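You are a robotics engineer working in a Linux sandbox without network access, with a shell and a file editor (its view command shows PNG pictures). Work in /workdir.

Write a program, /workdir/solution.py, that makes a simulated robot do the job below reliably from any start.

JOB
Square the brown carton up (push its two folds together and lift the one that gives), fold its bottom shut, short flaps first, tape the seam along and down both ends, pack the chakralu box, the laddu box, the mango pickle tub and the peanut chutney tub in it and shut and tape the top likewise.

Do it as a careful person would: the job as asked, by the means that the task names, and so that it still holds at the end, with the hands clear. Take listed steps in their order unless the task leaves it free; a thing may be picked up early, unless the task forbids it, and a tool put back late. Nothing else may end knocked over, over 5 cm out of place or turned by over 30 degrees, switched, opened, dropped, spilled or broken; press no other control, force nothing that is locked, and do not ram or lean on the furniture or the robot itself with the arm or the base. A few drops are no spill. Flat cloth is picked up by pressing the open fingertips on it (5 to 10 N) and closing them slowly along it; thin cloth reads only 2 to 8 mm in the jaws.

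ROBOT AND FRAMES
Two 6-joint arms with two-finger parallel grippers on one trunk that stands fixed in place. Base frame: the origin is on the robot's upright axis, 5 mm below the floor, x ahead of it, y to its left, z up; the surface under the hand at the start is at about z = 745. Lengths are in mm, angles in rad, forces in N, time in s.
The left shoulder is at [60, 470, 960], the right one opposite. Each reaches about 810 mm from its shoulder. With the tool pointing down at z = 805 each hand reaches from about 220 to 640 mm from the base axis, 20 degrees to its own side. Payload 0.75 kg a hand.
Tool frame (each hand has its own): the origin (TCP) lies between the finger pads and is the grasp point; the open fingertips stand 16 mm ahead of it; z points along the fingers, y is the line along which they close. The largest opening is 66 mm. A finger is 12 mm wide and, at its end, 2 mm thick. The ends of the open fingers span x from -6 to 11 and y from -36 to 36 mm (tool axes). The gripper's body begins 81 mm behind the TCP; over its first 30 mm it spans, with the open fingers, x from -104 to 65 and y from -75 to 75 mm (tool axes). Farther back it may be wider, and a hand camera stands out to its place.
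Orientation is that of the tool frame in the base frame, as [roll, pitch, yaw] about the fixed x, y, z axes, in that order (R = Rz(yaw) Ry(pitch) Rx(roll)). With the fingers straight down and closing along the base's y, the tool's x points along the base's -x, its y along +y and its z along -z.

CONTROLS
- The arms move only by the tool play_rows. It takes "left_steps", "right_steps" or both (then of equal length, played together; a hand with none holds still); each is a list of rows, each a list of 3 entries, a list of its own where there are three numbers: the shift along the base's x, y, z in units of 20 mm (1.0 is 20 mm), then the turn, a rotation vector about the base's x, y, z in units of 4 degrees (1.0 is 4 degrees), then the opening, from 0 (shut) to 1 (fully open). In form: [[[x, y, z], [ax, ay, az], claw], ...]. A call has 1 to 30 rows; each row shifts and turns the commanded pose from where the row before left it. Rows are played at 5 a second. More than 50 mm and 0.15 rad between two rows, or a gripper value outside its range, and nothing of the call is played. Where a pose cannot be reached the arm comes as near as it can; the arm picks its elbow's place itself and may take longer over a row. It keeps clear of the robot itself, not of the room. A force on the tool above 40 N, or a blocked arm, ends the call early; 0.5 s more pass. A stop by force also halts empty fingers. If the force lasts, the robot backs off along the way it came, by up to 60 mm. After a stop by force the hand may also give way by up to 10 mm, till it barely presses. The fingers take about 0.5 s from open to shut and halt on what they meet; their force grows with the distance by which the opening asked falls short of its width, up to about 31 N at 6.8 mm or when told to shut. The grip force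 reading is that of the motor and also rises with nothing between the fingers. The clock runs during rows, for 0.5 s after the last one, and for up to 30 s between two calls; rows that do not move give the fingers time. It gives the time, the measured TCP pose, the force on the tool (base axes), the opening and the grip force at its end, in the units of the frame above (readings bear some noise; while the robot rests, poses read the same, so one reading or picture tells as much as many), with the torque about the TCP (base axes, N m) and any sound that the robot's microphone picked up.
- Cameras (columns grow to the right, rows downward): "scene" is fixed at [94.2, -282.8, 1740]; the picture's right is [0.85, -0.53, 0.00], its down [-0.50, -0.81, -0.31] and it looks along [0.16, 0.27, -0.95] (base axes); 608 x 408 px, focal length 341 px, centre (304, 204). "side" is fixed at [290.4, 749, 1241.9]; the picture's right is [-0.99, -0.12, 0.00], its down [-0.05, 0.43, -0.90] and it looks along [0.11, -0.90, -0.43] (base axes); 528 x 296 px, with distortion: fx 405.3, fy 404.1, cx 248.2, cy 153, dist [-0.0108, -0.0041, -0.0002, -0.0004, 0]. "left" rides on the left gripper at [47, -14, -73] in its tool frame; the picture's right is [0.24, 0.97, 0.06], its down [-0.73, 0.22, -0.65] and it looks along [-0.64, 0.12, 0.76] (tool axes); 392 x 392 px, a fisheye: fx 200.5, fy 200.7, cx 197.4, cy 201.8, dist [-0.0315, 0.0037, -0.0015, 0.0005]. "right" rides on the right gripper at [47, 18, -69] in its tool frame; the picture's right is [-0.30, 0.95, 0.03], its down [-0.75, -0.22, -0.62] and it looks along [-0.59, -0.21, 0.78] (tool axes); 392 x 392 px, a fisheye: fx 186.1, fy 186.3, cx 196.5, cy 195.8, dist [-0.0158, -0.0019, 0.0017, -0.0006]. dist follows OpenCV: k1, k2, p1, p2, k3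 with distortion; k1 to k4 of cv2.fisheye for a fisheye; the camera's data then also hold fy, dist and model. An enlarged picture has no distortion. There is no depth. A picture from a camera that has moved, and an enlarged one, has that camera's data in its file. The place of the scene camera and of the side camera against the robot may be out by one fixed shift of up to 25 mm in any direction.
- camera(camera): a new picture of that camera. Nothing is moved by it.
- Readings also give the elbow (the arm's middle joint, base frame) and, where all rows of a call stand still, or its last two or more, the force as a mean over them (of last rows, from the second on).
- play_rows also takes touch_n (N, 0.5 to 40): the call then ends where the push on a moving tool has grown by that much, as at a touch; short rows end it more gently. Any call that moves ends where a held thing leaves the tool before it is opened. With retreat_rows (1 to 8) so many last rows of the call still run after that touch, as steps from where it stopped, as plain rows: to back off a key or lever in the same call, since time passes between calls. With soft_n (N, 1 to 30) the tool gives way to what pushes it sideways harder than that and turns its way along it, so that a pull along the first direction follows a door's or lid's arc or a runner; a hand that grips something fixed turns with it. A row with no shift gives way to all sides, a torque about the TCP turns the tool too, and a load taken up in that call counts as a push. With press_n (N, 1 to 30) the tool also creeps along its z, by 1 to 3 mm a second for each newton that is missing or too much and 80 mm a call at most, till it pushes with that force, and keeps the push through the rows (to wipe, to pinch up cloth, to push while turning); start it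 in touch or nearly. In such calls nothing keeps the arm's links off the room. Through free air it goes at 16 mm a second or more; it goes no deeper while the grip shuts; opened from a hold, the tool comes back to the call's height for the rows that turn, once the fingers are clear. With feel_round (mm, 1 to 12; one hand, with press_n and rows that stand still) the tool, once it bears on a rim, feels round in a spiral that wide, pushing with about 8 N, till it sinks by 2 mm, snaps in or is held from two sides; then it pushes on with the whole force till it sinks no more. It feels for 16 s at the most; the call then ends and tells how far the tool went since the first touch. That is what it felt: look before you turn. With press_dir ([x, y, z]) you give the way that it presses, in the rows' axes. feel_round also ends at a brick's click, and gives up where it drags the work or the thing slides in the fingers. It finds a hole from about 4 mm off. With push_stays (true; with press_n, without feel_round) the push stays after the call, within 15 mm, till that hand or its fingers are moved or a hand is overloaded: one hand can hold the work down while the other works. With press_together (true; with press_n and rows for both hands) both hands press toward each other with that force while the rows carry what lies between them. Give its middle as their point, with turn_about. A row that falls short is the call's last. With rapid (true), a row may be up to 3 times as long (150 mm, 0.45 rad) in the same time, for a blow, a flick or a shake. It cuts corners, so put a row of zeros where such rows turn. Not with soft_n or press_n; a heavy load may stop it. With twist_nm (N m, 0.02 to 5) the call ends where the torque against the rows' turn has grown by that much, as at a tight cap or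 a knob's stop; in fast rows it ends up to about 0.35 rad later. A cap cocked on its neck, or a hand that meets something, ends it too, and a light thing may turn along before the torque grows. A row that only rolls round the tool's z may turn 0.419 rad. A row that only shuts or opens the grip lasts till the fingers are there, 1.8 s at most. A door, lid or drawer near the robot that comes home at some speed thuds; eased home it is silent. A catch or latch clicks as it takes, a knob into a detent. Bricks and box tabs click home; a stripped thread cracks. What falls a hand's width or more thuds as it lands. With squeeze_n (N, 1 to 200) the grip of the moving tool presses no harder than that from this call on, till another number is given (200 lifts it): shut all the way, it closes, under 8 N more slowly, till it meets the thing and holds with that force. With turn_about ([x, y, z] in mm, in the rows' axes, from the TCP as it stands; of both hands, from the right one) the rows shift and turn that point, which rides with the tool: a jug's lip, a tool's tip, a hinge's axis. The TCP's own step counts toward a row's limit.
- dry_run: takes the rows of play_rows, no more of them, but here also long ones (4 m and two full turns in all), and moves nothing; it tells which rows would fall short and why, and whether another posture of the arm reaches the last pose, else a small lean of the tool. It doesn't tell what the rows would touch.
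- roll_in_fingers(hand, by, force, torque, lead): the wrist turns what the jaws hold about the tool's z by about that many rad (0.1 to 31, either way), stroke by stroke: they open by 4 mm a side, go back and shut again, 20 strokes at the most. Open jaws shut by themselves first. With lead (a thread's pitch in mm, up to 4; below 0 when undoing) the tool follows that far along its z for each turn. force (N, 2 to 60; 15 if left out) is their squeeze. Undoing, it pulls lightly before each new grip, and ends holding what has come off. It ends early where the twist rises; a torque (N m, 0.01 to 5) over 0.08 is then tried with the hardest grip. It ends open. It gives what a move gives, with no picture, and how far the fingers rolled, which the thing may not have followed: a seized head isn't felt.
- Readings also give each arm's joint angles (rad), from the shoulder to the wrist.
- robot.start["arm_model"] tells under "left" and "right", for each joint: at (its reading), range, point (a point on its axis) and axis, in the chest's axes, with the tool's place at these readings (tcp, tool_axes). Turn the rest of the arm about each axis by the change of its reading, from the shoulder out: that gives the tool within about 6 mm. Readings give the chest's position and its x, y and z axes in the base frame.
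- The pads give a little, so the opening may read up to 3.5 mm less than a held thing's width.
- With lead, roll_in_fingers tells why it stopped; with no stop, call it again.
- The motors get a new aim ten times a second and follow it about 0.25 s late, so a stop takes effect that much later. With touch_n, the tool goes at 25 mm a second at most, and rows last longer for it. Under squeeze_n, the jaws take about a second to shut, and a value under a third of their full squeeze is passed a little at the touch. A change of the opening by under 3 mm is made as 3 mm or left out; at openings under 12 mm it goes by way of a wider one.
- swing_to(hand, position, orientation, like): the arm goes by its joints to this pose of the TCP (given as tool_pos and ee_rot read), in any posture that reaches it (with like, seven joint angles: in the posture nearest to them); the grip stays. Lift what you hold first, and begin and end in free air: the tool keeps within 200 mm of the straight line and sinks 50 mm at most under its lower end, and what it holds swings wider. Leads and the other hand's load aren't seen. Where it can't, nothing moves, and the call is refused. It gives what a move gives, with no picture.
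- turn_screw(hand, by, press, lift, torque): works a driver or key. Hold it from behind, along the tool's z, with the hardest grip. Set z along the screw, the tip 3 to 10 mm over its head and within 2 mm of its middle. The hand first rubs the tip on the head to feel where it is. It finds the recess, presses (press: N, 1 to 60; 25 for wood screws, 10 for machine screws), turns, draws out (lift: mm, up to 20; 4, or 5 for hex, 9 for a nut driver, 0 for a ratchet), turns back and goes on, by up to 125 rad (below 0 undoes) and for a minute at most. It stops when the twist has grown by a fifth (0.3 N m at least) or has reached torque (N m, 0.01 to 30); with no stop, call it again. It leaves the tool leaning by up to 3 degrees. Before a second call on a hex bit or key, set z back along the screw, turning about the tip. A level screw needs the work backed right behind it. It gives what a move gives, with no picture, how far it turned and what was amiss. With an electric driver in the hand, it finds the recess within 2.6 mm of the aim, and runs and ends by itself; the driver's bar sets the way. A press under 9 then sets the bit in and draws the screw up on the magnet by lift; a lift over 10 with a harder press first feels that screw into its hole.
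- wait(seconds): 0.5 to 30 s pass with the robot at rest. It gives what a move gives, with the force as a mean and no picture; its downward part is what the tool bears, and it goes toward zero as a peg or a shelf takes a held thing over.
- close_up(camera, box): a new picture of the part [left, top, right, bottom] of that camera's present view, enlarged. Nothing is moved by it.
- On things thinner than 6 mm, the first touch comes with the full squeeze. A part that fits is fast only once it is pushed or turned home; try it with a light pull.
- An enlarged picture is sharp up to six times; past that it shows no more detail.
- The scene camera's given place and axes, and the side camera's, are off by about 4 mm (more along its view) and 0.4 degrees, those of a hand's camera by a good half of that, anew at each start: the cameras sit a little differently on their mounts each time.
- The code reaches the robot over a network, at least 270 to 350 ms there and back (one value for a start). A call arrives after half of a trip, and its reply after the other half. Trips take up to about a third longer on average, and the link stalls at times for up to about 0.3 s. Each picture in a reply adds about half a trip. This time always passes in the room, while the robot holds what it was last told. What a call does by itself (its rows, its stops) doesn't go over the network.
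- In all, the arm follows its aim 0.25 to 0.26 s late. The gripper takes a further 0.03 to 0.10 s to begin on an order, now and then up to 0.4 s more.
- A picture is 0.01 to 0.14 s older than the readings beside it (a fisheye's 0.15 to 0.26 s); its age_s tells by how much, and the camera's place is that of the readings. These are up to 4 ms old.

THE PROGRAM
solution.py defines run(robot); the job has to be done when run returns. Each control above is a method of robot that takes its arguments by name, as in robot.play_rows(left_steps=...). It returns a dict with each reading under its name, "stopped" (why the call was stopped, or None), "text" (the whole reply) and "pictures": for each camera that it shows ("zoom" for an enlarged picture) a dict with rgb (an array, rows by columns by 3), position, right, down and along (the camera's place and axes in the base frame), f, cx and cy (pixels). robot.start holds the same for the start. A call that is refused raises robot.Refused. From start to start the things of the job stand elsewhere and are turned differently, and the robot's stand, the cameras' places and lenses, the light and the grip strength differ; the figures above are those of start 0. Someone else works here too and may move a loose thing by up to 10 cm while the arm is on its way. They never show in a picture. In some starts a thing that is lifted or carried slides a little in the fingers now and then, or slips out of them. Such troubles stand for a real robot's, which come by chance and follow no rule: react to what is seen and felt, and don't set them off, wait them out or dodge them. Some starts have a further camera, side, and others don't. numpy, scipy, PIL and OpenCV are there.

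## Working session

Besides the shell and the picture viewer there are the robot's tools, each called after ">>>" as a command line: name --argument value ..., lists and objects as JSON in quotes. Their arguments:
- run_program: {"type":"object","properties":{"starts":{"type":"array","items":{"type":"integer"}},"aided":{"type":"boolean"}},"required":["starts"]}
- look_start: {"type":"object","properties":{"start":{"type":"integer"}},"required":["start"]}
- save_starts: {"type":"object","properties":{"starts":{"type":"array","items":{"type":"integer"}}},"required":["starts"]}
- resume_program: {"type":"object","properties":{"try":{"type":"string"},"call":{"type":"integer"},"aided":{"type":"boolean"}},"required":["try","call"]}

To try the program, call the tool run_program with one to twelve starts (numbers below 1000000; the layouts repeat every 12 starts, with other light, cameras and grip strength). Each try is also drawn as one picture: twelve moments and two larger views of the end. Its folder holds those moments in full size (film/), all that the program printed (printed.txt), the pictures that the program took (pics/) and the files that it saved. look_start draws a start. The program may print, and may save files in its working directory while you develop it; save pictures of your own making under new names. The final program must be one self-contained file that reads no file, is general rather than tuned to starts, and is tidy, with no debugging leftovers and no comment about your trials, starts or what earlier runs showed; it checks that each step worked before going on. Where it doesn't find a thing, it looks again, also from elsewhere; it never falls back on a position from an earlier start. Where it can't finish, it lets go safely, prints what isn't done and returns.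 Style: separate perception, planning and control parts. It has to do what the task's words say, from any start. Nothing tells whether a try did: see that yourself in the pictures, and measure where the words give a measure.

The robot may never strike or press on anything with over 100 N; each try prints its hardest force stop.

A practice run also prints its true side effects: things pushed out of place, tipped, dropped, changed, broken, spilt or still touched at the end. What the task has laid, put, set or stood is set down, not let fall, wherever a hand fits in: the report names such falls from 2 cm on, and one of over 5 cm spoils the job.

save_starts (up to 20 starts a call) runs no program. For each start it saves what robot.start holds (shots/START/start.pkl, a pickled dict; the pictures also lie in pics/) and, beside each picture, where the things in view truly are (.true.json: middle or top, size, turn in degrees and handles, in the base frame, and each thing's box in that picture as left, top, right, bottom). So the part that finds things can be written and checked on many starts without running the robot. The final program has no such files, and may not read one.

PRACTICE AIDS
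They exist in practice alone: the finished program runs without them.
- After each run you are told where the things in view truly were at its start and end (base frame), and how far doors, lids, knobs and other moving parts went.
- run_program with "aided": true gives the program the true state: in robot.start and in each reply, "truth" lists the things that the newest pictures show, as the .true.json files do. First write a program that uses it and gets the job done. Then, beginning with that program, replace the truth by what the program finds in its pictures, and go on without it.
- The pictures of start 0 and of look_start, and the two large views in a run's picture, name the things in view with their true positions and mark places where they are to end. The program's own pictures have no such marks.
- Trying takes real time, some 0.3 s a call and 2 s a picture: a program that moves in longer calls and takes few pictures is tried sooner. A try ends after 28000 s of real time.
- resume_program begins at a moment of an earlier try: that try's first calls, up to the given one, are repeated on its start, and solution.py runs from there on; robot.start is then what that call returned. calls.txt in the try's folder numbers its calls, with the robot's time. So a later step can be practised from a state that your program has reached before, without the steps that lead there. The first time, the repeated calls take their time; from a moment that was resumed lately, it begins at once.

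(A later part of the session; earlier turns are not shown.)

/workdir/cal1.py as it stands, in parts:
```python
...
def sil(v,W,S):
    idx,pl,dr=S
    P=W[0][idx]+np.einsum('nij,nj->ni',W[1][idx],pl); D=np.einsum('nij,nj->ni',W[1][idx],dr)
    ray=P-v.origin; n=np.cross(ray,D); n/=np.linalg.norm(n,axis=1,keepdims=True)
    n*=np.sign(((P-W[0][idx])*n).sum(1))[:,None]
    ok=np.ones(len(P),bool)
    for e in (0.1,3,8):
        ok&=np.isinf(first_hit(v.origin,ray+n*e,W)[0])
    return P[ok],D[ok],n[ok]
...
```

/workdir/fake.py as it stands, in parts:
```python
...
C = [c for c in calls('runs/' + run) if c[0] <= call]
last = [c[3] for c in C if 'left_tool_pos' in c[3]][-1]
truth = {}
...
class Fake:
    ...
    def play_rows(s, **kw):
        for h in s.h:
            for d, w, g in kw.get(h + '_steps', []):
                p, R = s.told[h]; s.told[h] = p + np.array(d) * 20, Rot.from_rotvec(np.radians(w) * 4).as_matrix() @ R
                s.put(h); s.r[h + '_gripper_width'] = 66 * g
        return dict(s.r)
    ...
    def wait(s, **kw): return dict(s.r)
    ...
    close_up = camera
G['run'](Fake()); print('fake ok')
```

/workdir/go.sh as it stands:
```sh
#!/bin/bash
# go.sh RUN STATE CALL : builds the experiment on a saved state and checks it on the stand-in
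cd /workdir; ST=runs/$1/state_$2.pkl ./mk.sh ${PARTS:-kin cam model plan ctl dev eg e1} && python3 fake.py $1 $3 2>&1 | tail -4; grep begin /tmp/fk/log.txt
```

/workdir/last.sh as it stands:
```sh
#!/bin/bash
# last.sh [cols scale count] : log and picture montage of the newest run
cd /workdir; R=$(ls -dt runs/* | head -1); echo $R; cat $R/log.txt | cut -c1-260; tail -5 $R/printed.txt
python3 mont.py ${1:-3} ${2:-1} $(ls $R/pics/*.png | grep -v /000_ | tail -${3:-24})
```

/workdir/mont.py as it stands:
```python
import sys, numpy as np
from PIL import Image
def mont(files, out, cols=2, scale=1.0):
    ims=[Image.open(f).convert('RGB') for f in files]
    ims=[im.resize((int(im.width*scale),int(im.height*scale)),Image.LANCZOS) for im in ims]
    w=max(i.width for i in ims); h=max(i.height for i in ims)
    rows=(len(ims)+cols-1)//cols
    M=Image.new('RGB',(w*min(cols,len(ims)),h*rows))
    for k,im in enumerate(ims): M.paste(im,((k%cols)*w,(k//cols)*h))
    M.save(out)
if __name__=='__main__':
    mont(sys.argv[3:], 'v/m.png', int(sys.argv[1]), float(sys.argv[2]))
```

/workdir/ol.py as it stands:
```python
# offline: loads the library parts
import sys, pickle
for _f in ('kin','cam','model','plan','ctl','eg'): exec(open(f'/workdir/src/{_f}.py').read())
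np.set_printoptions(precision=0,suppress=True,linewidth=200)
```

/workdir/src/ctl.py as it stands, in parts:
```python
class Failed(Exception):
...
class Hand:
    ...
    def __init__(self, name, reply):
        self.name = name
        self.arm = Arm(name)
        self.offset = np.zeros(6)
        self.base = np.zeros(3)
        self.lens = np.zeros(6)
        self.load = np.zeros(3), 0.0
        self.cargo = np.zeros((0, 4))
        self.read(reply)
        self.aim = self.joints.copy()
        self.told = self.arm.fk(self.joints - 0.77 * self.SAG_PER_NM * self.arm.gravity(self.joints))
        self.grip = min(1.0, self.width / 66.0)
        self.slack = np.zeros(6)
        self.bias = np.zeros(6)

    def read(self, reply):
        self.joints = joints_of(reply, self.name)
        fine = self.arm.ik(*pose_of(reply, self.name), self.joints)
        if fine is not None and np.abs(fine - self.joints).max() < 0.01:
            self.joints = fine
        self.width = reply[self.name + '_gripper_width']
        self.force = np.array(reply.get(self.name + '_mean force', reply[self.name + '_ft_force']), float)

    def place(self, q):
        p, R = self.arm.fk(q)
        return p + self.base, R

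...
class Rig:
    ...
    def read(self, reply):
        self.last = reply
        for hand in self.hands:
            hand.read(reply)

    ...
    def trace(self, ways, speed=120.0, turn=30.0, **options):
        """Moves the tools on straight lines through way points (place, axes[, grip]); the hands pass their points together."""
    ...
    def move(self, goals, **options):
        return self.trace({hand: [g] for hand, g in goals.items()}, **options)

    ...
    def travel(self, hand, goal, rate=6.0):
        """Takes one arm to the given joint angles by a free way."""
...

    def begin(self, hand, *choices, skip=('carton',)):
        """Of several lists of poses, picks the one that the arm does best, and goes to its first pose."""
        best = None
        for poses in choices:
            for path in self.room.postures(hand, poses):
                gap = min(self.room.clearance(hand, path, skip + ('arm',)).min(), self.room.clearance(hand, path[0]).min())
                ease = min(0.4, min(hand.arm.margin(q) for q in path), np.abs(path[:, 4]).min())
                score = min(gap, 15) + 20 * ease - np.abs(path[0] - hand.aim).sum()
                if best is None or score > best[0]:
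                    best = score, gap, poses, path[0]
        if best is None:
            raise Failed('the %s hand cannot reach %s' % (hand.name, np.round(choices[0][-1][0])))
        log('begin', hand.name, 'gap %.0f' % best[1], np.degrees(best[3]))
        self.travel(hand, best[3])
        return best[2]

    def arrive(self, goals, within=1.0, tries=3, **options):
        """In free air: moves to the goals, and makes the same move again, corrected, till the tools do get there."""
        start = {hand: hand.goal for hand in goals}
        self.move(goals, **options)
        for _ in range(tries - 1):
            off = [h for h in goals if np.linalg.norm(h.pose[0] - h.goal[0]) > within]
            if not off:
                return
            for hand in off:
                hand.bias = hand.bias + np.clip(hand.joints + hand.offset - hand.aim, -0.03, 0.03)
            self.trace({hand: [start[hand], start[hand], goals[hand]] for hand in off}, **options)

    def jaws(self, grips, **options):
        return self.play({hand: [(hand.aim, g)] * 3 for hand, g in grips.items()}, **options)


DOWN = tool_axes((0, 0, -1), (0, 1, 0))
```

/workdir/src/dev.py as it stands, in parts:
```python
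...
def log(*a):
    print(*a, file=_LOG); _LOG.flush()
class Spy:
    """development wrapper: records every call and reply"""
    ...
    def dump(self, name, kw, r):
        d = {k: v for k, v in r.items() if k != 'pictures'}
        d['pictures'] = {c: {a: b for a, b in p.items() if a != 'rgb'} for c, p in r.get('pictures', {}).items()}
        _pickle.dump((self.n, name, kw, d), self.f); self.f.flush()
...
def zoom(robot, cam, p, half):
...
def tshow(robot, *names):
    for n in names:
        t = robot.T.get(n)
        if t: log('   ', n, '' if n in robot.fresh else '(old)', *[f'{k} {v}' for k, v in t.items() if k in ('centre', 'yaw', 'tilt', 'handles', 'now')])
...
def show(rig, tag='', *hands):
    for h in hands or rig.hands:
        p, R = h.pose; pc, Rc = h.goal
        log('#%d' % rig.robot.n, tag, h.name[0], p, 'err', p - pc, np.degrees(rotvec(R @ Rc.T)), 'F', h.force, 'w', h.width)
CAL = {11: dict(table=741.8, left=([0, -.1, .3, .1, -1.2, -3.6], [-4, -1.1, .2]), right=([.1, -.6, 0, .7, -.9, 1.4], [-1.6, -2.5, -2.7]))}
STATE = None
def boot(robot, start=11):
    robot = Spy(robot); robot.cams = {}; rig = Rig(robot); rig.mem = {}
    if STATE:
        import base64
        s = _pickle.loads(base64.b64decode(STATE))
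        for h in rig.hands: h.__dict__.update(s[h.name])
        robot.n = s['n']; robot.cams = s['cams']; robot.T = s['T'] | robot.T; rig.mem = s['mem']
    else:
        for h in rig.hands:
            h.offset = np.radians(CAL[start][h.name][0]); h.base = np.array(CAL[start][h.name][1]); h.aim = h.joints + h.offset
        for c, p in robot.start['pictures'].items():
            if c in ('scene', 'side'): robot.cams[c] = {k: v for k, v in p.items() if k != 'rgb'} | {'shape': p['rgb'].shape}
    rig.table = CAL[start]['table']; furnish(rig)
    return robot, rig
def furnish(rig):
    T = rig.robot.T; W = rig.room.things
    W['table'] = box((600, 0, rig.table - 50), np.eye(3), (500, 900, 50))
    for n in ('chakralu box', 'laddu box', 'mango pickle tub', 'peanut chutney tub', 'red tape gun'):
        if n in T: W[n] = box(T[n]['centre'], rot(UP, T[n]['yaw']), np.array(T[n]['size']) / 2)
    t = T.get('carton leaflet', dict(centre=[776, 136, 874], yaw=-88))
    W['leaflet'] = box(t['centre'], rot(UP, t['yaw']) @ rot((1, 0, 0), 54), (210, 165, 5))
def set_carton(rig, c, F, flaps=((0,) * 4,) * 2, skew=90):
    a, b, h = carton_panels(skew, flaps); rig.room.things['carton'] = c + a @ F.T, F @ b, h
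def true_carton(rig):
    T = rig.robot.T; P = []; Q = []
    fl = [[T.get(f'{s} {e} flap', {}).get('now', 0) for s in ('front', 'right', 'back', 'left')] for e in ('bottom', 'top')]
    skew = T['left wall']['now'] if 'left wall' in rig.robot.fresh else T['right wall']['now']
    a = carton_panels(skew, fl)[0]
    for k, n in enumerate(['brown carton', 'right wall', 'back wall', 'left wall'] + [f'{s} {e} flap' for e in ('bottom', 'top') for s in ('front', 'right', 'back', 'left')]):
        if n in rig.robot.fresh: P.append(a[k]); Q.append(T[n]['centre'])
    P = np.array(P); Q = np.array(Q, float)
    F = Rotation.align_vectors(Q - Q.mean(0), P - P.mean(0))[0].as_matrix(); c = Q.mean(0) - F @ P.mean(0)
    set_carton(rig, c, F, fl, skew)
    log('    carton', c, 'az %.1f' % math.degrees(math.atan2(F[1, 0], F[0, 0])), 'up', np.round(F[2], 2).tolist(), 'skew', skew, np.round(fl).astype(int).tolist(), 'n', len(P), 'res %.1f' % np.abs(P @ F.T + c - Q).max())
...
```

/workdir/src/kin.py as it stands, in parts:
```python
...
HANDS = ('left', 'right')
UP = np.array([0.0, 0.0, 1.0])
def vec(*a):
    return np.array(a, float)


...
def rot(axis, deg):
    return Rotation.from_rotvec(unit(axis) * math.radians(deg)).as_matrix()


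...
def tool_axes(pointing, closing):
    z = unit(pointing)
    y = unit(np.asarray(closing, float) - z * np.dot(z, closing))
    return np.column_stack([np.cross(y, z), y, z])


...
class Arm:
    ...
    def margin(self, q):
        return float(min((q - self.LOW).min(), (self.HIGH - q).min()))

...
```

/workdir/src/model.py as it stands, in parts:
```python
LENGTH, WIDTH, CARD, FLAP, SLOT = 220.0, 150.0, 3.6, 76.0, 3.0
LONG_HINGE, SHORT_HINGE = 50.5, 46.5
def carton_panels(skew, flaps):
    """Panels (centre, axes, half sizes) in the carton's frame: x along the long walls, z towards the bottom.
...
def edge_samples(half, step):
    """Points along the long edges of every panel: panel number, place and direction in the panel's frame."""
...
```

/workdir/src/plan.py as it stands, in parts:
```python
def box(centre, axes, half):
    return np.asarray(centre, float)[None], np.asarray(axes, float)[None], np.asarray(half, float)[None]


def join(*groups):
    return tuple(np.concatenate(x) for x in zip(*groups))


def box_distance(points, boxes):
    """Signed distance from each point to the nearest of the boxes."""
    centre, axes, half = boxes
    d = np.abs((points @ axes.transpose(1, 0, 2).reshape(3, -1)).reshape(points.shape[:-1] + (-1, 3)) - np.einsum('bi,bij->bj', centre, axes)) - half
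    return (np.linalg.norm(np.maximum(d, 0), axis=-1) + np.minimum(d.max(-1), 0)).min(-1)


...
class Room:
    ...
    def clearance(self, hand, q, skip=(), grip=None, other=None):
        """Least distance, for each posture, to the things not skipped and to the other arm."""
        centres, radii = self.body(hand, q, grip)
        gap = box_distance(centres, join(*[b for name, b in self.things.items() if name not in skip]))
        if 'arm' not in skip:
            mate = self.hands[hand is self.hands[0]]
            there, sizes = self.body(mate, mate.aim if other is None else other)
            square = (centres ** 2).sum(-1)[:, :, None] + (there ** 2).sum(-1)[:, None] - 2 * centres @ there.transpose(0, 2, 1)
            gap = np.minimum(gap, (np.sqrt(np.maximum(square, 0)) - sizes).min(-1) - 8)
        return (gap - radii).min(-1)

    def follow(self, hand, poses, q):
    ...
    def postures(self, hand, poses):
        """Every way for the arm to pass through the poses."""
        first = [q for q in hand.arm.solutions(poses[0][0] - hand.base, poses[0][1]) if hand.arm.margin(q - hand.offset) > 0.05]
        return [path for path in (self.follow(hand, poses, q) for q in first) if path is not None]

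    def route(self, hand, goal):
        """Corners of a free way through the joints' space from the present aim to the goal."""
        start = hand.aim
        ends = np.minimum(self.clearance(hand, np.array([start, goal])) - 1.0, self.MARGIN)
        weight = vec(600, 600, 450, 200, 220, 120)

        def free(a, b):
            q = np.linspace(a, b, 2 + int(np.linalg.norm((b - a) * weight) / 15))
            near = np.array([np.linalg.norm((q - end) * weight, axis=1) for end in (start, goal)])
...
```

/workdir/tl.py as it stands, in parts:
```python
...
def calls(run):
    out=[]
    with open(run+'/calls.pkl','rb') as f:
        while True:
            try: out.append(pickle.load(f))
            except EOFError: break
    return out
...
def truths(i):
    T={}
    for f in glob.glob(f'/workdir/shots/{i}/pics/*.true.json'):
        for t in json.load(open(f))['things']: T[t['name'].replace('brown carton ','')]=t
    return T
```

```bash
cd /workdir && mkdir -p old && cp -r src old/src1
cat > src/things.py <<'EOF'
class Frame:
    """A place with three axes."""
    TIP = vec(2.5, 0, 16)

    def __init__(self, origin, axes):
        self.origin, self.axes = np.asarray(origin, float), np.asarray(axes, float)

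    @property
    def yaw(self):
        return math.degrees(math.atan2(self.axes[1, 0], self.axes[0, 0]))

    def point(self, p):
        return self.origin + np.asarray(p, float) @ self.axes.T

    def local(self, p):
        return (p - self.origin) @ self.axes

    def shifted(self, by):
        return Frame(self.origin + by, self.axes)

    def boxes(self, boxes):
        return self.point(boxes[0]), self.axes @ boxes[1], boxes[2]

    def tool(self, tip, pointing, closing, grip=0.0):
        """The tool's pose with the middle of its fingertips at this place of the frame."""
        R = self.axes @ tool_axes(pointing, closing)
        return self.point(tip) - R @ self.TIP, R, grip


class Carton(Frame):
    def __init__(self, origin, axes, skew=90.0, flaps=((0,) * 4,) * 2):
        super().__init__(origin, axes)
        self.skew, self.flaps = skew, np.array(flaps, float)

    def solids(self):
        return self.boxes(carton_panels(self.skew, self.flaps))

    def upright(self):
        return Frame(self.origin, rot(UP, self.yaw))


class Good(Frame):
    """A box or a tub; its x runs along a box's length."""

    def __init__(self, origin, yaw, size, is_round):
        super().__init__(origin, rot(UP, yaw))
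        self.size, self.is_round = np.asarray(size, float), is_round

    def solids(self):
        return box(self.origin, self.axes, self.size / 2)


class Gun(Frame):
    """The tape gun: x towards its nose, z up as it lies."""
    GRIP, ROLLER, ROLL, MASS = vec(-56, -17.5, -8), vec(141.5, -50.5, 2), vec(37, 8.5, 0), vec(20, 0, -3)
    HALF_HEIGHT, WEIGHT = 29.0, 2.5

    @classmethod
    def balls(cls):
        handle = [(x, -17.5, 0, 19) for x in (-140, -115, -90, -65, -40)]
        roll = [(*(cls.ROLL + rot(UP, a) @ vec(28, 0, 0)), 33) for a in range(0, 360, 60)]
        nose = [(x, y, z, r) for x, y, r in ((141.5, -50.5, 13), (122, -38, 16), (100, -26, 20)) for z in (-16, 0, 16)]
        return np.array(handle + roll + nose, float)

    @classmethod
    def feet(cls):
        """The points on which it can rest."""
        return np.array([c * vec(1, 1, 0) + rot(UP, a) @ vec(r, 0, z) for c, r, z in ((cls.ROLLER, 12, -29), (cls.ROLL, 54, -26)) for a in range(0, 360, 20)])

    def solids(self):
        parts = [((-85, -17.5, 0), 0, (68, 11, 17)), (self.ROLL, 0, (50, 50, 29)), (self.ROLL, 45, (45, 45, 29)), ((118, -36, 0), -32, (42, 18, 29))]
        return self.boxes(join(*[box(c, rot(UP, a), h) for c, a, h in parts]))
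EOF
cat > src/truth.py <<'EOF'
class Eyes:
    """aided stand-in"""
    def __init__(self, rig):
        self.rig = rig; self.robot = rig.robot
    def carton(self, expect, cam='scene'):
        zoom(self.robot, cam, expect.origin + 30 * UP, 200)
        T = self.robot.T; P = []; Q = []
        S = ('front', 'right', 'back', 'left')
        fl = np.array([[T.get(f'{s} {e} flap', {}).get('now', 0) for s in S] for e in ('bottom', 'top')], float)
        skew = T['left wall']['now'] if 'left wall' in self.robot.fresh else T['right wall']['now']
        a = carton_panels(skew, fl)[0]
        for k, n in enumerate(['brown carton', 'right wall', 'back wall', 'left wall'] + [f'{s} {e} flap' for e in ('bottom', 'top') for s in S]):
            if n in self.robot.fresh: P.append(a[k]); Q.append(T[n]['centre'])
        P = np.array(P); Q = np.array(Q, float)
        F = Rotation.align_vectors(Q - Q.mean(0), P - P.mean(0))[0].as_matrix(); c = Q.mean(0) - F @ P.mean(0)
        if F[:, 2] @ expect.axes[:, 2] < 0:
            F = F @ rot((1, 0, 0), 180); skew = 180 - skew; fl = fl[::-1][:, [2, 1, 0, 3]]
        out = Carton(c, F, skew, fl)
        log('#%d carton' % self.robot.n, c, 'az %.1f' % out.yaw, 'up', np.round(F[2], 2).tolist(), 'skew %.0f' % skew, np.round(fl).astype(int).tolist(), 'n', len(P))
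        return out
    def gun(self):
        zoom(self.robot, 'scene', np.array(self.robot.T['red tape gun']['centre']), 200)
        t = self.robot.T['red tape gun']; log('   gun', t['centre'], t['yaw'], t.get('tilt'))
        return Gun(t['centre'], rot(UP, t['yaw']))
    def good(self, name):
        zoom(self.robot, 'scene', np.array(self.robot.T[name]['centre']), 100)
        t = self.robot.T[name]; log('  ', name, t['centre'], t['yaw'], t['size'], t.get('tilt'), '' if name in self.robot.fresh else 'old')
        return Good(t['centre'], t['yaw'], t['size'], 'tub' in name)
EOF
python3 - <<'EOF'
import sys; sys.path.insert(0,'/workdir')
from tl import *
T=truths(11)
for n in ('red tape gun','laddu box','mango pickle tub','inside'): print(T.get(n))
EOF
cat src/e_gun.py | head -3; ls runs/034_start11/pics | head -20
```

```text
{'name': 'red tape gun', 'centre': [482.0, -432.0, 771.0], 'size': [307.0, 125.0, 58.0], 'yaw': -3.0, 'tilt': 0, 'foot_top_z': [742.0, 800.0], 'handles': [[387.0, -445.0, 771.0]], 'box': [-6, 105, 43, 194]}
{'name': 'laddu box', 'centre': [435.0, 315.0, 760.0], 'size': [83.0, 54.0, 37.0], 'yaw': -155.0, 'tilt': 0, 'foot_top_z': [742.0, 779.0], 'box': [270, 142, 303, 184]}
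{'name': 'mango pickle tub', 'centre': [531.0, -264.0, 761.0], 'size': [55.0, 55.0, 39.0], 'yaw': -56.0, 'tilt': 0, 'foot_top_z': [742.0, 781.0], 'box': [44, 176, 61, 187]}
{'name': 'brown carton inside', 'top': [402.0, 43.0, 820.0], 'size': [208.0, 138.0], 'yaw': -79.0}
def run(robot):
    robot, rig = boot(robot); L, Rt = rig.hands
    def look(cam='side'):
153_zoom.json
153_zoom.png
154_zoom.json
154_zoom.png
169_zoom.json
169_zoom.png
170_right.json
170_right.png
172_zoom.json
172_zoom.png
```

```bash
cd /workdir && python3 - <<'EOF'
import re
s=open('src/plan.py').read()
s=s.replace("""        return (gap - radii).min(-1)
""","""        gap = (gap - radii).min(-1)
        if hand.level:
            gap = np.minimum(gap, 55 - 100 * np.abs(hand.arm.frames(np.atleast_2d(q))[1][:, 2, 2]))
        return gap
""")
s=s.replace("""    def route(self, hand, goal):""","""    def choose(self, hand, build, options, skip=('carton',), judge=None):
        \"\"\"Of the options (arguments of build, with their costs) the one whose poses the arm passes best, and its way through them.\"\"\"
        best = None
        for option, cost in sorted(options.items(), key=lambda item: item[1]):
            if best and best[0] > 22 - cost:
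                break
            poses = build(*option)
            for path in self.postures(hand, poses):
                grip = poses[0][2]
                gap = judge(path) if judge else min(self.clearance(hand, path, skip + ('arm',), grip).min(), self.clearance(hand, path[0], (), grip).min())
                ease = min(0.35, min(hand.arm.margin(q) for q in path), np.abs(path[:, 4]).min(), path[:, 2].min() - 0.6)
                score = min(gap, 12) + 30 * ease - 0.5 * np.abs(path[0] - hand.aim).sum() - cost
                if best is None or score > best[0]:
                    best = score, option, path, gap, ease
        if best is None:
            raise Failed('the %s hand cannot reach %s' % (hand.name, np.round(poses[-1][0])))
        log('choose', hand.name, best[1], 'gap %.0f ease %.2f' % best[3:], np.degrees(best[2][0]).round(), np.degrees(best[2][-1]).round())
        return best[1], best[2]

    def route(self, hand, goal):""")
open('src/plan.py','w').write(s)
s=open('src/ctl.py').read()
a=s.index("    def begin("); b=s.index("    def arrive(")
s=s[:a]+'''    def begin(self, hand, build, options, **how):
        """Picks the best of the options, goes to the first of its poses and returns it."""
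        option, path = self.room.choose(hand, build, options, **how)
        grip = build(*option)[0][2]
        if grip != hand.grip:
            self.jaws({hand: grip})
        self.travel(hand, path[0])
        return option

    def park(self, hand):
        self.travel(hand, np.radians([10, -25, 110, 0, 75, 0]))

'''+s[b:]
s=s.replace("        self.cargo = np.zeros((0, 4))\n","        self.cargo = np.zeros((0, 4))\n        self.level = False\n")
open('src/ctl.py','w').write(s)
s=open('src/dev.py').read()
a=s.index("STATE = None")
s=s[:a]+'''STATE = None
def boot(robot, start=11):
    robot = Spy(robot); robot.cams = {}; rig = Rig(robot); job = Job(rig, Eyes(rig))
    if STATE:
        import base64
        s = _pickle.loads(base64.b64decode(STATE))
        for h in rig.hands: h.__dict__.update(s[h.name])
        robot.n = s['n']; robot.cams = s['cams']; robot.T = s['T'] | robot.T
        for k, (cls, d) in s.get('job', {}).items():
            if cls: o = object.__new__(globals()[cls]); o.__dict__.update(d); d = o
            setattr(job, k, d)
    else:
        for h in rig.hands:
            h.offset = np.radians(CAL[start][h.name][0]); h.base = np.array(CAL[start][h.name][1]); h.aim = h.joints + h.offset
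        for c, p in robot.start['pictures'].items():
            if c in ('scene', 'side'): robot.cams[c] = {k: v for k, v in p.items() if k != 'rgb'} | {'shape': p['rgb'].shape}
    job.table = CAL[start]['table']; furnish(rig, job.table)
    if STATE and 'things' in s: rig.room.things = s['things']
    return robot, rig, job
def furnish(rig, table):
    T = rig.robot.T; W = rig.room.things
    W['table'] = box((600, 0, table - 50), np.eye(3), (500, 900, 50))
    for n in ('chakralu box', 'laddu box', 'mango pickle tub', 'peanut chutney tub'):
        if n in T: W[n] = box(T[n]['centre'], rot(UP, T[n]['yaw']), np.array(T[n]['size']) / 2)
    t = T['red tape gun']; W['gun'] = Gun(t['centre'], rot(UP, t['yaw'])).solids()
    t = T.get('carton leaflet', dict(centre=[776, 136, 874], yaw=-88))
    W['leaflet'] = box(t['centre'], rot(UP, t['yaw']) @ rot((1, 0, 0), 54), (210, 165, 5))
def mark(job, name):
    rig = job.rig
    s = {h.name: {k: v for k, v in h.__dict__.items() if k != 'arm'} for h in rig.hands}
    s.update(n=rig.robot.n, cams=rig.robot.cams, T=rig.robot.T, things=rig.room.things)
    s['job'] = {k: (type(v).__name__, v.__dict__) if isinstance(v, Frame) else (None, v) for k, v in job.__dict__.items() if k not in ('rig', 'eyes', 'room', 'left', 'right')}
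    _pickle.dump(s, open('state_%s.pkl' % name, 'wb')); log('== mark', name, 'call', rig.robot.n)
'''
open('src/dev.py','w').write(s)
EOF
cat > src/job.py <<'EOF'
def sin(deg):
    return math.sin(math.radians(deg))


def cos(deg):
    return math.cos(math.radians(deg))


def options(*choices):
    """Every combination of the choices; a later value of a choice costs a little more."""
    return {tuple(v for _, v in picks): 0.7 * sum(k for k, _ in picks) for picks in itertools.product(*map(enumerate, choices))}


def beside_flap(hinge, angle, radius, off):
    """Distance from the carton's middle, and height, of a point that far up a flap and that far off its outer side."""
    return hinge[0] - radius * sin(angle) + off * cos(angle), hinge[1] + radius * cos(angle) + off * sin(angle)


END_HINGE, SIDE_HINGE = (LENGTH / 2 + CARD / 2, SHORT_HINGE), (WIDTH / 2 + CARD / 2, LONG_HINGE)
END, SIDE = LENGTH / 2 + CARD, WIDTH / 2 + CARD
X = vec(1, 0, 0)


class Job:
    def __init__(self, rig, eyes):
        self.rig, self.eyes, self.room = rig, eyes, rig.room
        self.left, self.right = rig.hands

    def look(self, expect=None):
        self.carton = self.eyes.carton(expect or self.carton)
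        self.room.things['carton'] = self.carton.solids()
        return self.carton

    def carry(self, place, yaw, rolls, spot):
        """Takes the carton between both hands' fingertips, rolls it about its length and sets it down at the place."""
        rig, start = self.rig, self.carton
        panels = carton_panels(start.skew, start.flaps)
        index, places, _ = edge_samples(panels[2], 25)
        rim = panels[0][index] + np.einsum('nij,nj->ni', panels[1][index], places)
        lying = rot(UP, -start.yaw) @ start.axes
        others = join(*[b for name, b in self.room.things.items() if name not in ('carton', 'table')])

        def way(roll, lift):
            frames = [start]
            for t in np.linspace(0, 1, 3 + abs(roll) // 10):
                axes = rot(UP, start.yaw + (yaw - start.yaw) * t * t) @ rot(X, roll * t) @ lying
                xy = start.origin[:2] + (place - start.origin[:2]) * min(1.0, 2 * t)
                frames.append(Frame((*xy, self.table + lift - (rim @ axes[2]).min()), axes))
            return frames + [frames[-1].shifted(-lift * UP)]

        def clasp(hand, frame, gap, pair, down, away):
            side = -hand.arm.side
            closing = frame.axes @ vec(0, cos(pair), sin(pair))
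            pointing = -side * frame.axes[:, 0] - down * UP + away * np.cross(UP, frame.axes[:, 0])
            R = tool_axes(pointing - closing * (pointing @ closing), closing)
            return frame.point((side * (END + 4 + gap), 0, spot)) - R @ vec(2.5, 0, 12), R, 1.0 if pair % 180 == 0 else 0.85

        for roll in rolls:
            frames = max((way(roll, lift) for lift in (20, 45, 70)), key=lambda fs: min(10, min(box_distance(f.point(rim), others).min() for f in fs[1:-1])))
            try:
                plans = {}
                for hand in rig.hands:
                    def build(*how):
                        return [clasp(hand, start, 22, *how)] + [clasp(hand, f, -8, *how) for f in frames] + [clasp(hand, frames[-1], 20, *how)]
                    plans[hand] = self.room.choose(hand, build, options((0, 180) if roll % 180 == 0 else (90, 270, 45, 225, 135, 315), (0.6, 0.85, 0.3), (0.4, 0.0, 0.8)))
                break
            except Failed:
                if roll == rolls[-1]:
                    raise
        rig.jaws({h: clasp(h, start, 0, *how)[2] for h, (how, _) in plans.items()})
        for hand, (_, path) in plans.items():
            rig.travel(hand, path[0])
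        rig.move({h: clasp(h, start, -8, *how) for h, (how, _) in plans.items()}, speed=30)
        rig.trace({h: [clasp(h, f, -8, *how) for f in frames[1:]] for h, (how, _) in plans.items()}, speed=70)
        rig.move({h: clasp(h, frames[-1], 20, *how) for h, (how, _) in plans.items()}, speed=30)
        over = abs(roll) == 180
        self.look(Carton(frames[-1].origin, rot(UP, yaw), 90.0, start.flaps[::-1] if over else start.flaps))

    def fold_short_flaps(self):
        """Folds both short flaps right in and holds them there till they have lost their spring."""
        rig, top = self.rig, self.carton.upright()
        first = min(0.0, *self.carton.flaps[0, 1::2])

        def at(hand, angle, off, sign, sway):
            side, lean = -hand.arm.side, np.interp(angle, [-80, 0, 135], [60, 42, 20])
            u, z = beside_flap(END_HINGE, angle, np.interp(angle, [-80, 0, 135], [52, 38, 33]), 3.8 + off)
            return top.tool((side * u, 0, z), (-side * sin(lean), sway, -cos(lean)), (sign, 0, 0))

        def fold(hand, *how):
            p, R, grip = at(hand, first, 8, *how)
            outside = p - hand.arm.side * top.axes[:, 0] * (8 - 35 * sin(first)), R, grip
            return [outside] + [at(hand, a, -4 * (a > 100), *how) for a in np.linspace(first, 135, 13)]

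        how = {h: rig.begin(h, lambda *o: fold(h, *o), options((1, -1), (0, 0.15, -0.15, 0.3, -0.3))) for h in rig.hands}
        rig.trace({h: fold(h, *how[h])[1:] for h in how}, speed=30)
        rig.wait(25)
        self.look()
        rig.trace({h: [at(h, a, off, *how[h]) for a, off in ((120, 0), (105, 0), (90, 0), (60, 0), (60, 25))] for h in how}, speed=30)
        self.look()

    def fold_far_flap(self):
        """The right hand wedges the short flaps down and holds the carton by them; the left one folds the far flap."""
        rig, top = self.rig, self.carton.upright()

        def push(angle, off, sign, sway):
            v, z = beside_flap(SIDE_HINGE, angle, 62, 4.8 + off)
            return top.tool((-80, v, z), (0.8, np.interp(angle, [0, 60], [-0.25, 0]) + sway, -0.6), (0, sign, 0))

        def wedge(z, grip=0.78):
            return top.tool((0, -27, z), (0, 0.1, -1), (1, 0, 0), grip)

        how = rig.begin(self.left, lambda *o: [push(0, 15, *o)] + [push(a, 0, *o) for a in range(0, 91, 15)], options((1, -1), (0, -0.15, -0.3)))
        rig.begin(self.right, lambda: [wedge(110), wedge(24)], {(): 0})
        rig.move({self.right: wedge(50)}, speed=50)
        rig.move({self.right: wedge(23)}, speed=15); show(rig, 'wedge', self.right); self.look()
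        rig.trace({self.right: [wedge(22, 0.87), wedge(24, 1.0)]}, speed=3); show(rig, 'wedge', self.right); self.look()
        rig.trace({self.left: [push(a, 0, *how) for a in range(0, 91, 10)] + [push(90, -15, *how)]}, speed=12); show(rig); self.look()
        rig.jaws({self.right: 0.4})
        rig.move({self.right: wedge(150, 0.4)})
        rig.wait(15)
        rig.trace({self.left: [push(a, 0, *how) for a in (90, 75, 60, 45)] + [push(45, 20, *how)]}, speed=40)
        self.look()

    def fold_near_flap(self):
        """The left hand braces the far wall; the right one folds the near flap."""
        rig, top = self.rig, self.carton.upright()

        def push(angle, off, sign, u):
            v, z = beside_flap(SIDE_HINGE, angle, np.interp(angle, [20, 60], [28, 62]), 6.8 + off)
            return top.tool((u, -v, z), (-0.05, 0.6, -0.8), (sign, 0, 0), 1.0)

        def brace(gap, sign, sway):
            return top.tool((-50, SIDE + 3 + gap, 43), (0.72, sway, -0.55), (0, sign, 0))

        how = rig.begin(self.right, lambda *o: [push(0, 15, *o)] + [push(a, 0, *o) for a in range(0, 91, 15)], options((1, -1), (-45,)))
        held = rig.begin(self.left, lambda *o: [brace(20, *o), brace(-1, *o)], options((1, -1), (-0.45, -0.35)))
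        rig.move({self.left: brace(0, *held), self.right: push(0, 0, *how)}, speed=30)
        rig.trace({self.right: [push(a, 0, *how) for a in range(10, 31, 10)]}, speed=6); show(rig); self.look()
        rig.trace({self.right: [push(a, 0, *how) for a in range(40, 61, 10)]}, speed=6); show(rig); self.look()
        rig.trace({self.right: [push(a, 0, *how) for a in range(70, 91, 10)] + [push(90, -15, *how)]}, speed=6); show(rig); self.look()
        rig.wait(15)
        rig.trace({self.right: [push(a, 0, *how) for a in (90, 75, 60, 45)] + [push(45, 25, *how)], self.left: [brace(20, *held)]}, speed=30)
        self.look()

    def take_gun(self):
        """Grips the gun's handle from above and rolls the gun upright on the table before lifting it."""
        rig, hand = self.rig, self.right
        gun = self.gun = self.eyes.gun()
        self.room.things['gun'] = gun.solids()
        grasp = gun.point(Gun.GRIP)
        cargo = Gun.balls()
        cargo[:, :3] = (cargo[:, :3] - Gun.GRIP) @ DOWN

        def build(sign, turn, ahead, across):
            poses = [(grasp + 60 * UP, gun.axes @ DOWN, 0.7), (grasp, gun.axes @ DOWN, 0.7)]
            for roll in range(10, 91, 10):
                t = roll / 90
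                axes = gun.axes @ rot(UP, turn * t) @ rot((0, 1, 0), 20 * sin(roll)) @ rot(X, sign * roll)
                height = self.table - ((Gun.feet() - Gun.GRIP) @ axes[2]).min() + 3 * max(0, roll - 70)
                poses.append((vec(grasp[0] + ahead * t, grasp[1] + across * t, height), axes @ DOWN, 0.0))
            return poses

        def judge(path):
            bare = self.room.clearance(hand, path, ('gun',)).min() + 8
            hand.cargo = cargo
            laden = self.room.clearance(hand, path, ('gun', 'table')).min()
            hand.cargo = cargo[:0]
            return min(bare, laden)

        how = rig.begin(hand, build, options((1, -1), (0, 30, -30), (0, -60, 60, -120), (0, -60, 60)), judge=judge)
        self.gun_way = poses = build(*how)
        rig.move({hand: poses[1]}, speed=60)
        rig.jaws({hand: 0.0}); show(rig, 'shut', hand)
        hand.load = (Gun.MASS - Gun.GRIP) @ DOWN, 0.6 * Gun.WEIGHT
        rig.trace({hand: poses[2:]}, speed=60, turn=20)
        hand.load, hand.cargo, hand.level = (hand.load[0], Gun.WEIGHT), cargo, True
        del self.room.things['gun']
        self.gun_lifted = hand.aim

    def lay_gun_down(self):
        rig, hand, poses = self.rig, self.right, self.gun_way
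        rig.travel(hand, self.gun_lifted)
        hand.load, hand.cargo, hand.level = (hand.load[0], 0.6 * Gun.WEIGHT), hand.cargo[:0], False
        rig.trace({hand: [(p, R) for p, R, _ in poses[:0:-1]]}, speed=60, turn=20)
        hand.load = np.zeros(3), 0.0
        rig.jaws({hand: 0.7})
        rig.move({hand: poses[0]}, speed=60)
        self.gun = self.eyes.gun()
        self.room.things['gun'] = self.gun.solids()

    def tape(self):
        rig, top, L, R = self.rig, self.carton.upright(), self.left, self.right

        def roller(u, z, pitch):
            axes = top.axes @ rot((0, 1, 0), pitch) @ rot(X, 90)
            return top.point((u, 0, z)) + axes @ (Gun.GRIP - Gun.ROLLER), axes @ DOWN, 0.0

        def hold(z, grip, sign):
            return top.tool((-75, 0, z), (0.85, -0.3, -0.43), (0.33 * sign, 0.94 * sign, 0), grip)

        def pin(z, sign):
            return top.tool((-70, 52, z), (0.45, -0.55, -0.7), (0.77 * sign, 0.63 * sign, 0))

        def go(u, z, p, speed=15):
            rig.move({R: roller(u, z, p)}, speed=speed, turn=12)
            q, A = R.pose; log((u, z, round(p)), top.local(q + A @ DOWN.T @ (Gun.ROLLER - Gun.GRIP)), top.axes.T @ R.force)

        rig.begin(R, lambda: [roller(150, -10, 85), roller(95, -10, 85), roller(95, 60, 85), roller(40, 42, 80), roller(-125, 42, 48), roller(-150, 5, 48)], {(): 0})
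        sign, = rig.begin(L, lambda s: [hold(115, 0.8, s), hold(25, 0.5, s), hold(80, 0.5, s), pin(75, s), pin(30, s)], options((1, -1)))
        self.look(); tshow(rig.robot, 'red tape gun'); mark(self, 'gun')
        rig.trace({L: [hold(80, 0.8, sign), hold(60, 0.6, sign), hold(25, 0.5, sign)]}, speed=30); self.look()
        go(95, -10, 85)
        for z in (10, 30, 50): go(95, z, 85)
        go(95, 60, 83); go(80, 50, 80)
        for u in (60, 40): go(u, 42, 80)
        self.look()
        rig.move({L: hold(80, 0.5, sign)}, speed=30); rig.move({L: pin(75, sign)}); rig.move({L: pin(30, sign)}, speed=30); show(rig, '', L)
        self.look(); mark(self, 'pin')
        for u in range(20, -101, -20): go(u, 42, np.interp(u, [-100, 40], [48, 80]))
        self.look()
        for u, z in ((-115, 42), (-122, 40), (-116, 33), (-104, 25), (-102, 15), (-102, 5)): go(u, z, 48)
        self.look()
        go(-130, 5, 48); go(-150, 15, 48); go(-150, 100, 55, 40)
        rig.move({L: pin(100, sign)}); self.eyes.carton(self.carton, 'side'); self.look()
EOF
sed -i '1i import itertools' src/kin.py
cat > src/e1.py <<'EOF'
def run(robot):
    robot, rig, job = boot(robot)
    job.look(Carton((459, -5, 820), rot(UP, -79) @ rot(X, 90)))
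    job.carry(vec(410, -50), -60, (-90,), 4); mark(job, 'stand')
    job.fold_short_flaps(); mark(job, 'short')
    job.fold_far_flap(); mark(job, 'far')
    job.fold_near_flap(); mark(job, 'tent')
EOF
sed -i 's/kin cam model plan ctl dev eg e1/kin cam model plan things ctl job dev truth e1/; s/grep begin/grep choose/' go.sh
python3 - <<'EOF'
s=open('/workdir/fake.py').read()
s=s.replace("G['run'](Fake())","G['Eyes'].carton = lambda self, e, *a: e\nimport time; t0=time.time()\nG['run'](Fake()); print('%.1f s' % (time.time()-t0))")
open('/workdir/fake.py','w').write(s)
EOF
./go.sh 020_start11 open 20
```

```text
1.2 s
fake ok
choose left (225, 0.6, 0.4) gap 15 ease 0.35 [ 20.  47. 110. -69. -75.  67.] [ 67.  22. 128.  48. -43. 105.]
choose right (90, 0.6, 0.4) gap 15 ease 0.34 [  18.   45.   85.   69.   65. -124.] [ 12.  51.  89.  93.  88. -50.]
choose left (-1, 0) gap 16 ease 0.35 [ 52.   5. 112.  15.  21.  70.] [54. 26. 85.  3. 49. 82.]
choose right (-1, 0) gap 16 ease 0.35 [ 21.  37.  62.  41.  90. -13.] [33. 37. 67. 21. 77. -2.]
choose left (-1, -0.15) gap 15 ease 0.35 [ 30.  22.  91.  64.  51. 103.] [ 46.  17. 110.  84.  20.  88.]
choose right () gap 30 ease 0.30 [  52.   30.   59.   -2.   86. -158.] [  52.   32.   72.   -2.   71. -157.]
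choose right (1, -45) gap 16 ease 0.35 [  68.    6.  109.  -33.   37. -121.] [  61.   20.   94.  -28.   35. -131.]
choose left (-1, -0.45) gap 16 ease 0.35 [30. 36. 83. 69. 53. 96.] [32. 34. 86. 70. 51. 95.]
```

>>> resume_program --try "020_start11" --call 20 --aided true

```text
start 11: the program ran to its end; ended at 264 s after 54 calls; force stops 0; side effects: parcel back is still touched; picture: runs/039_start11/film.png
truly, at the start (base frame, mm): brown carton middle [446.0, 51.0, 744.0], turned -79.0 degrees; chakralu box middle [569.0, 262.0, 762.0], turned -157.0 degrees; brown carton inside top [402.0, 43.0, 820.0], turned -79.0 degrees; laddu box middle [435.0, 315.0, 760.0], turned -155.0 degrees; mango pickle tub middle [531.0, -264.0, 761.0], turned -56.0 degrees; peanut chutney tub middle [350.0, -313.0, 761.0], turned -83.0 degrees; brown carton back bottom flap middle [386.0, -113.0, 753.0], turned to 0.0 degrees (shut 90.0, open 0.0); brown carton back wall middle [474.0, -96.0, 753.0], turned to 178.0 degrees (shut 90.0, open 0.0); brown carton left bottom flap middle [356.0, 70.0, 750.0], turned to 0.0 degrees (shut 90.0, open 0.0); brown carton front bottom flap middle [359.0, 35.0, 744.0], turned to 0.0 degrees (shut 90.0, open 0.0); brown carton left wall middle [440.0, 85.0, 750.0], turned to 2.0 degrees (shut 90.0, open 0.0); brown carton back top flap middle [561.0, -80.0, 753.0], turned to 0.0 degrees (shut 90.0, open 0.0); brown carton left top flap middle [523.0, 101.0, 750.0], turned to 0.0 degrees (shut 90.0, open 0.0); brown carton front top flap middle [533.0, 67.0, 744.0], turned to 0.0 degrees (shut 90.0, open 0.0); red tape gun middle [482.0, -432.0, 771.0], turned -3.0 degrees
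truly, at the end (base frame, mm): brown carton middle [398.0, -127.0, 868.0], turned 33.0 degrees; chakralu box middle [569.0, 262.0, 762.0], turned -157.0 degrees; brown carton inside top [356.0, -62.0, 913.0], turned 33.0 degrees; laddu box middle [435.0, 315.0, 760.0], turned -155.0 degrees; mango pickle tub middle [534.0, -264.0, 761.0], turned -56.0 degrees; peanut chutney tub middle [350.0, -313.0, 761.0], turned -83.0 degrees; brown carton front bottom flap middle [397.0, -126.0, 957.0], turned to 1.0 degrees (shut 90.0, open 0.0); brown carton back bottom flap middle [400.0, 25.0, 957.0], turned to 1.4 degrees (shut 90.0, open 0.0); brown carton left bottom flap middle [304.0, -110.0, 953.0], turned to -0.9 degrees (shut 90.0, open 0.0); brown carton back wall middle [400.0, 26.0, 868.0], turned to 124.4 degrees (shut 90.0, open 0.0); brown carton left wall middle [304.0, -110.0, 868.0], turned to 55.6 degrees (shut 90.0, open 0.0); brown carton back top flap middle [400.0, 26.0, 779.0], turned to 1.0 degrees (shut 90.0, open 0.0); brown carton left top flap middle [304.0, -110.0, 783.0], turned to 0.0 degrees (shut 90.0, open 0.0); brown carton right bottom flap middle [493.0, 9.0, 953.0], turned to 0.1 degrees (shut 90.0, open 0.0); brown carton right wall middle [493.0, 9.0, 868.0], turned to 55.6 degrees (shut 90.0, open 0.0); brown carton front top flap middle [398.0, -127.0, 779.0], turned to -0.1 degrees (shut 90.0, open 0.0)
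truly, parts that move: brown carton back bottom flap turns from 90 (shut) to 0 (open) degrees: 0 at the start, -0.2 to 3.8 on the way, 1.4 at the end; brown carton back wall turns from 90 (shut) to 0 (open) degrees: 178 at the start, 45 to 178 on the way, 124.4 at the end; brown carton left bottom flap turns from 90 (shut) to 0 (open) degrees: 0 at the start, -0.9 to 1.4 on the way, -0.9 at the end; brown carton front bottom flap turns from 90 (shut) to 0 (open) degrees: 0 at the start, -0.3 to 4.7 on the way, 1 at the end; brown carton left wall turns from 90 (shut) to 0 (open) degrees: 2 at the start, 2 to 135 on the way, 55.6 at the end; brown carton back top flap turns from 90 (shut) to 0 (open) degrees: 0 at the start, -0.3 to 1 on the way, 1 at the end; brown carton left top flap turns from 90 (shut) to 0 (open) degrees: 0 at the start, 0 to 0 on the way, 0 at the end; brown carton front top flap turns from 90 (shut) to 0 (open) degrees: 0 at the start, -0.1 to 1.5 on the way, -0.1 at the end
```

```bash
cd /workdir && sed -i 's/cat $R\/log.txt/grep -v ^choose $R\/log.txt/' last.sh && ./last.sh 5 0.5 10
```

```text
runs/039_start11
#21 carton [459.6  -8.4 820.5] az -79.0 up [-0.0, 1.0, 0.0] skew 87 [[0, 0, 0, 0], [0, 0, 0, 0]] n 11
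#30 carton [361.8 -82.  868. ] az -27.3 up [-0.0, -0.0, 1.0] skew 69 [[0, 0, 0, 0], [0, 0, 0, 0]] n 11
== mark stand call 30
#40 carton [398.1 -51.3 868. ] az 16.5 up [-0.0, 0.0, 1.0] skew 63 [[0, 1, 0, 1], [0, 0, 0, 0]] n 11
#42 carton [400.7 -47.9 868.1] az 17.0 up [0.0, 0.0, 1.0] skew 64 [[0, 1, 0, 1], [0, 0, 0, 0]] n 11
== mark short call 42
#47 wedge r [411.  -78.3 913.8] err [ 1.2 -0.7  7.1] [ 0.4 -0.7  0.1] F [2.3 3.5 9.3] w 51.1
#48 carton [400.6 -47.9 868. ] az 16.9 up [0.0, 0.0, 1.0] skew 64 [[0, 1, 0, 1], [0, 0, 0, 0]] n 11
#49 wedge r [410.4 -78.6 914.9] err [ 0.6 -0.9  7.2] [ 0.3 -0.5  0.1] F [-0.7 -0.4  1. ] w 65.9
#50 carton [391.5 -46.9 868. ] az 16.8 up [0.0, 0.0, 1.0] skew 71 [[0, 1, 0, 1], [0, 0, 0, 0]] n 11
#52  l [308.6 -59.3 920. ] err [ 3.  -0.3  4.2] [-0.9 -1.   0.7] F [ 0.5 -4.3  4.3] w 0.0
#52  r [412.3 -80.  914.9] err [ 2.5 -2.3  7.2] [ 0.3 -0.5  0.1] F [ 1.2 -0.3  3.5] w 65.9
#53 carton [410.1 -71.8 868.1] az 32.4 up [-0.0, 0.0, 1.0] skew 50 [[5, 0, 1, -1], [2, 0, 0, 0]] n 11
#58 carton [427.8 -71.3 868.1] az 32.0 up [0.0, -0.0, 1.0] skew 64 [[1, 0, 1, -1], [1, 0, 0, 0]] n 11
== mark far call 58
#64  l [330.3 -27.6 924. ] err [0.3 0.3 2.2] [-0.7 -0.8  0.6] F [-3.6 15.9  1.3] w 0.0
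#64  r [ 431.5 -161.5  968.4] err [ 0.9 -2.3  3.5] [ 0.3 -0.3 -0.3] F [ 3.8  0.2 -5.3] w 65.9
#65 carton [424.8 -66.  871.4] az 32.1 up [-0.0, -0.05, 1.0] skew 64 [[1, 0, 1, -1], [1, 0, 0, 0]] n 11
#67  l [330.2 -27.3 923.7] err [0.2 0.6 1.9] [-0.7 -0.7  0.7] F [-4.3 16.5 -0.1] w 0.0
#67  r [ 412.6 -130.3  970.1] err [ 2.  -3.2  3.4] [ 0.2 -0.5 -0.4] F [14.8  5.3 -0.1] w 65.9
#68 carton [396.5 -61.4 871. ] az 33.4 up [-0.0, -0.05, 1.0] skew 42 [[1, 0, 1, -1], [1, 0, 0, 0]] n 11
#70  l [330.8 -26.9 923.5] err [0.8 1.  1.7] [-0.6 -0.7  0.7] F [-2.9 16.3  0.6] w 0.0
#70  r [ 406.3 -117.5  928.9] err [ 2.  -0.4  7.3] [ 1.1 -0.6 -0.2] F [ 2.2 -1.5  9.8] w 65.5
#71 carton [385.6 -56.  868. ] az 32.9 up [0.0, -0.0, 1.0] skew 34 [[1, 0, 1, -1], [0, 0, 1, 0]] n 11
#74 carton [398.7 -50.4 868.1] az 32.8 up [0.0, 0.0, 1.0] skew 56 [[1, 0, 1, -1], [0, 0, 1, 0]] n 11
== mark tent call 74
```

View /workdir/v/m.png

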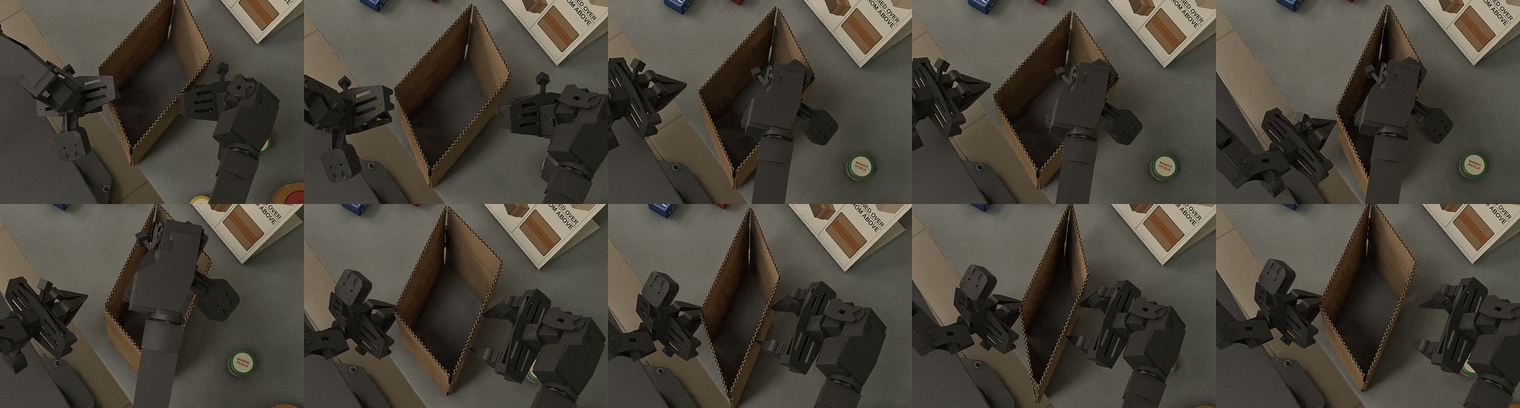

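```bash
cd /workdir && R=runs/039_start11; ls $R/pics $R/film | tr '\n' ' '; sed -n 20,32p $R/calls.txt | cut -c1-150; python3 - <<'EOF'
exec(open('/workdir/ol.py').read().replace(",'eg'",""))
from tl import calls
np.set_printoptions(precision=0,suppress=True,linewidth=200)
for n,name,kw,r in calls('/workdir/runs/039_start11'):
    if 21<n<31 and 'left_tool_pos' in r: print(n,name,r['t'],*[x for h in HANDS for x in (np.array(r[h+'_tool_pos']),np.array(r[h+'_ft_force']),r[h+'_gripper_width'])])
EOF
python3 mont.py 4 0.6 $(ls $R/film/*.png | sed -n 3,5p) $(ls $R/pics/*zoom.png | tail -13 | head -1)
```

```text
runs/039_start11/film: 00_0s.png 01_11s.png 02_33s.png 03_44s.png 04_62s.png 05_91s.png 06_103s.png 07_148s.png 08_171s.png 09_198s.png 10_243s.png 11_264s.png  runs/039_start11/pics: 029_zoom.json 029_zoom.png 030_zoom.json 030_zoom.png 042_zoom.json 042_zoom.png 057_zoom.json 057_zoom.png 059_zoom.json 059_zoom.png 067_zoom.json 067_zoom.png 069_zoom.json 069_zoom.png 073_zoom.json 073_zoom.png 080_zoom.json 080_zoom.png 088_zoom.json 088_zoom.png 092_zoom.json 092_zoom.png 096_zoom.json 096_zoom.png 100_zoom.json 100_zoom.png 20 57.6 s close_up
21 58.1 s close_up
22 60.5 s play_rows
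23 62.4 s play_rows
24 64.0 s swing_to
25 66.9 s play_rows
26 72.0 s play_rows
27 73.8 s play_rows
28 79.9 s play_rows
29 81.7 s play_rows
30 82.1 s close_up
31 84.2 s play_rows
32 91.1 s play_rows
22 play_rows 60.5 [390. 273. 878.] [ 9. -3. -4.] 55.9 [ 476. -199.  939.] [ 2.  1. -5.] 56.2
23 play_rows 62.4 [485. 318. 830.] [-9.  4.  1.] 55.9 [ 476. -199.  939.] [ 3.  1. -5.] 56.2
24 swing_to 64.0 [554. 288. 829.] [-9.  3.  4.] 55.9 [ 476. -199.  939.] [ 2.  1. -6.] 56.2
25 play_rows 66.9 [436. 140. 818.] [-9.  4.  6.] 55.9 [ 476. -199.  939.] [ 3.  0. -5.] 56.2
26 play_rows 72.0 [435. 140. 818.] [-8.  3.  7.] 55.9 [ 482. -156.  829.] [ 2. -0.  3.] 56.2
27 play_rows 73.8 [445. 118. 818.] [-11.  15.   8.] 55.9 [ 482. -136.  827.] [ -9. -14.   4.] 56.2
28 play_rows 79.9 [347.  49. 874.] [-3.  6.  5.] 55.9 [ 466. -156.  875.] [-11.  -3.   5.] 56.2
29 play_rows 81.7 [335.  71. 876.] [ 5. -9. -7.] 55.9 [ 479. -180.  875.] [-10.  -2.   6.] 56.2
```

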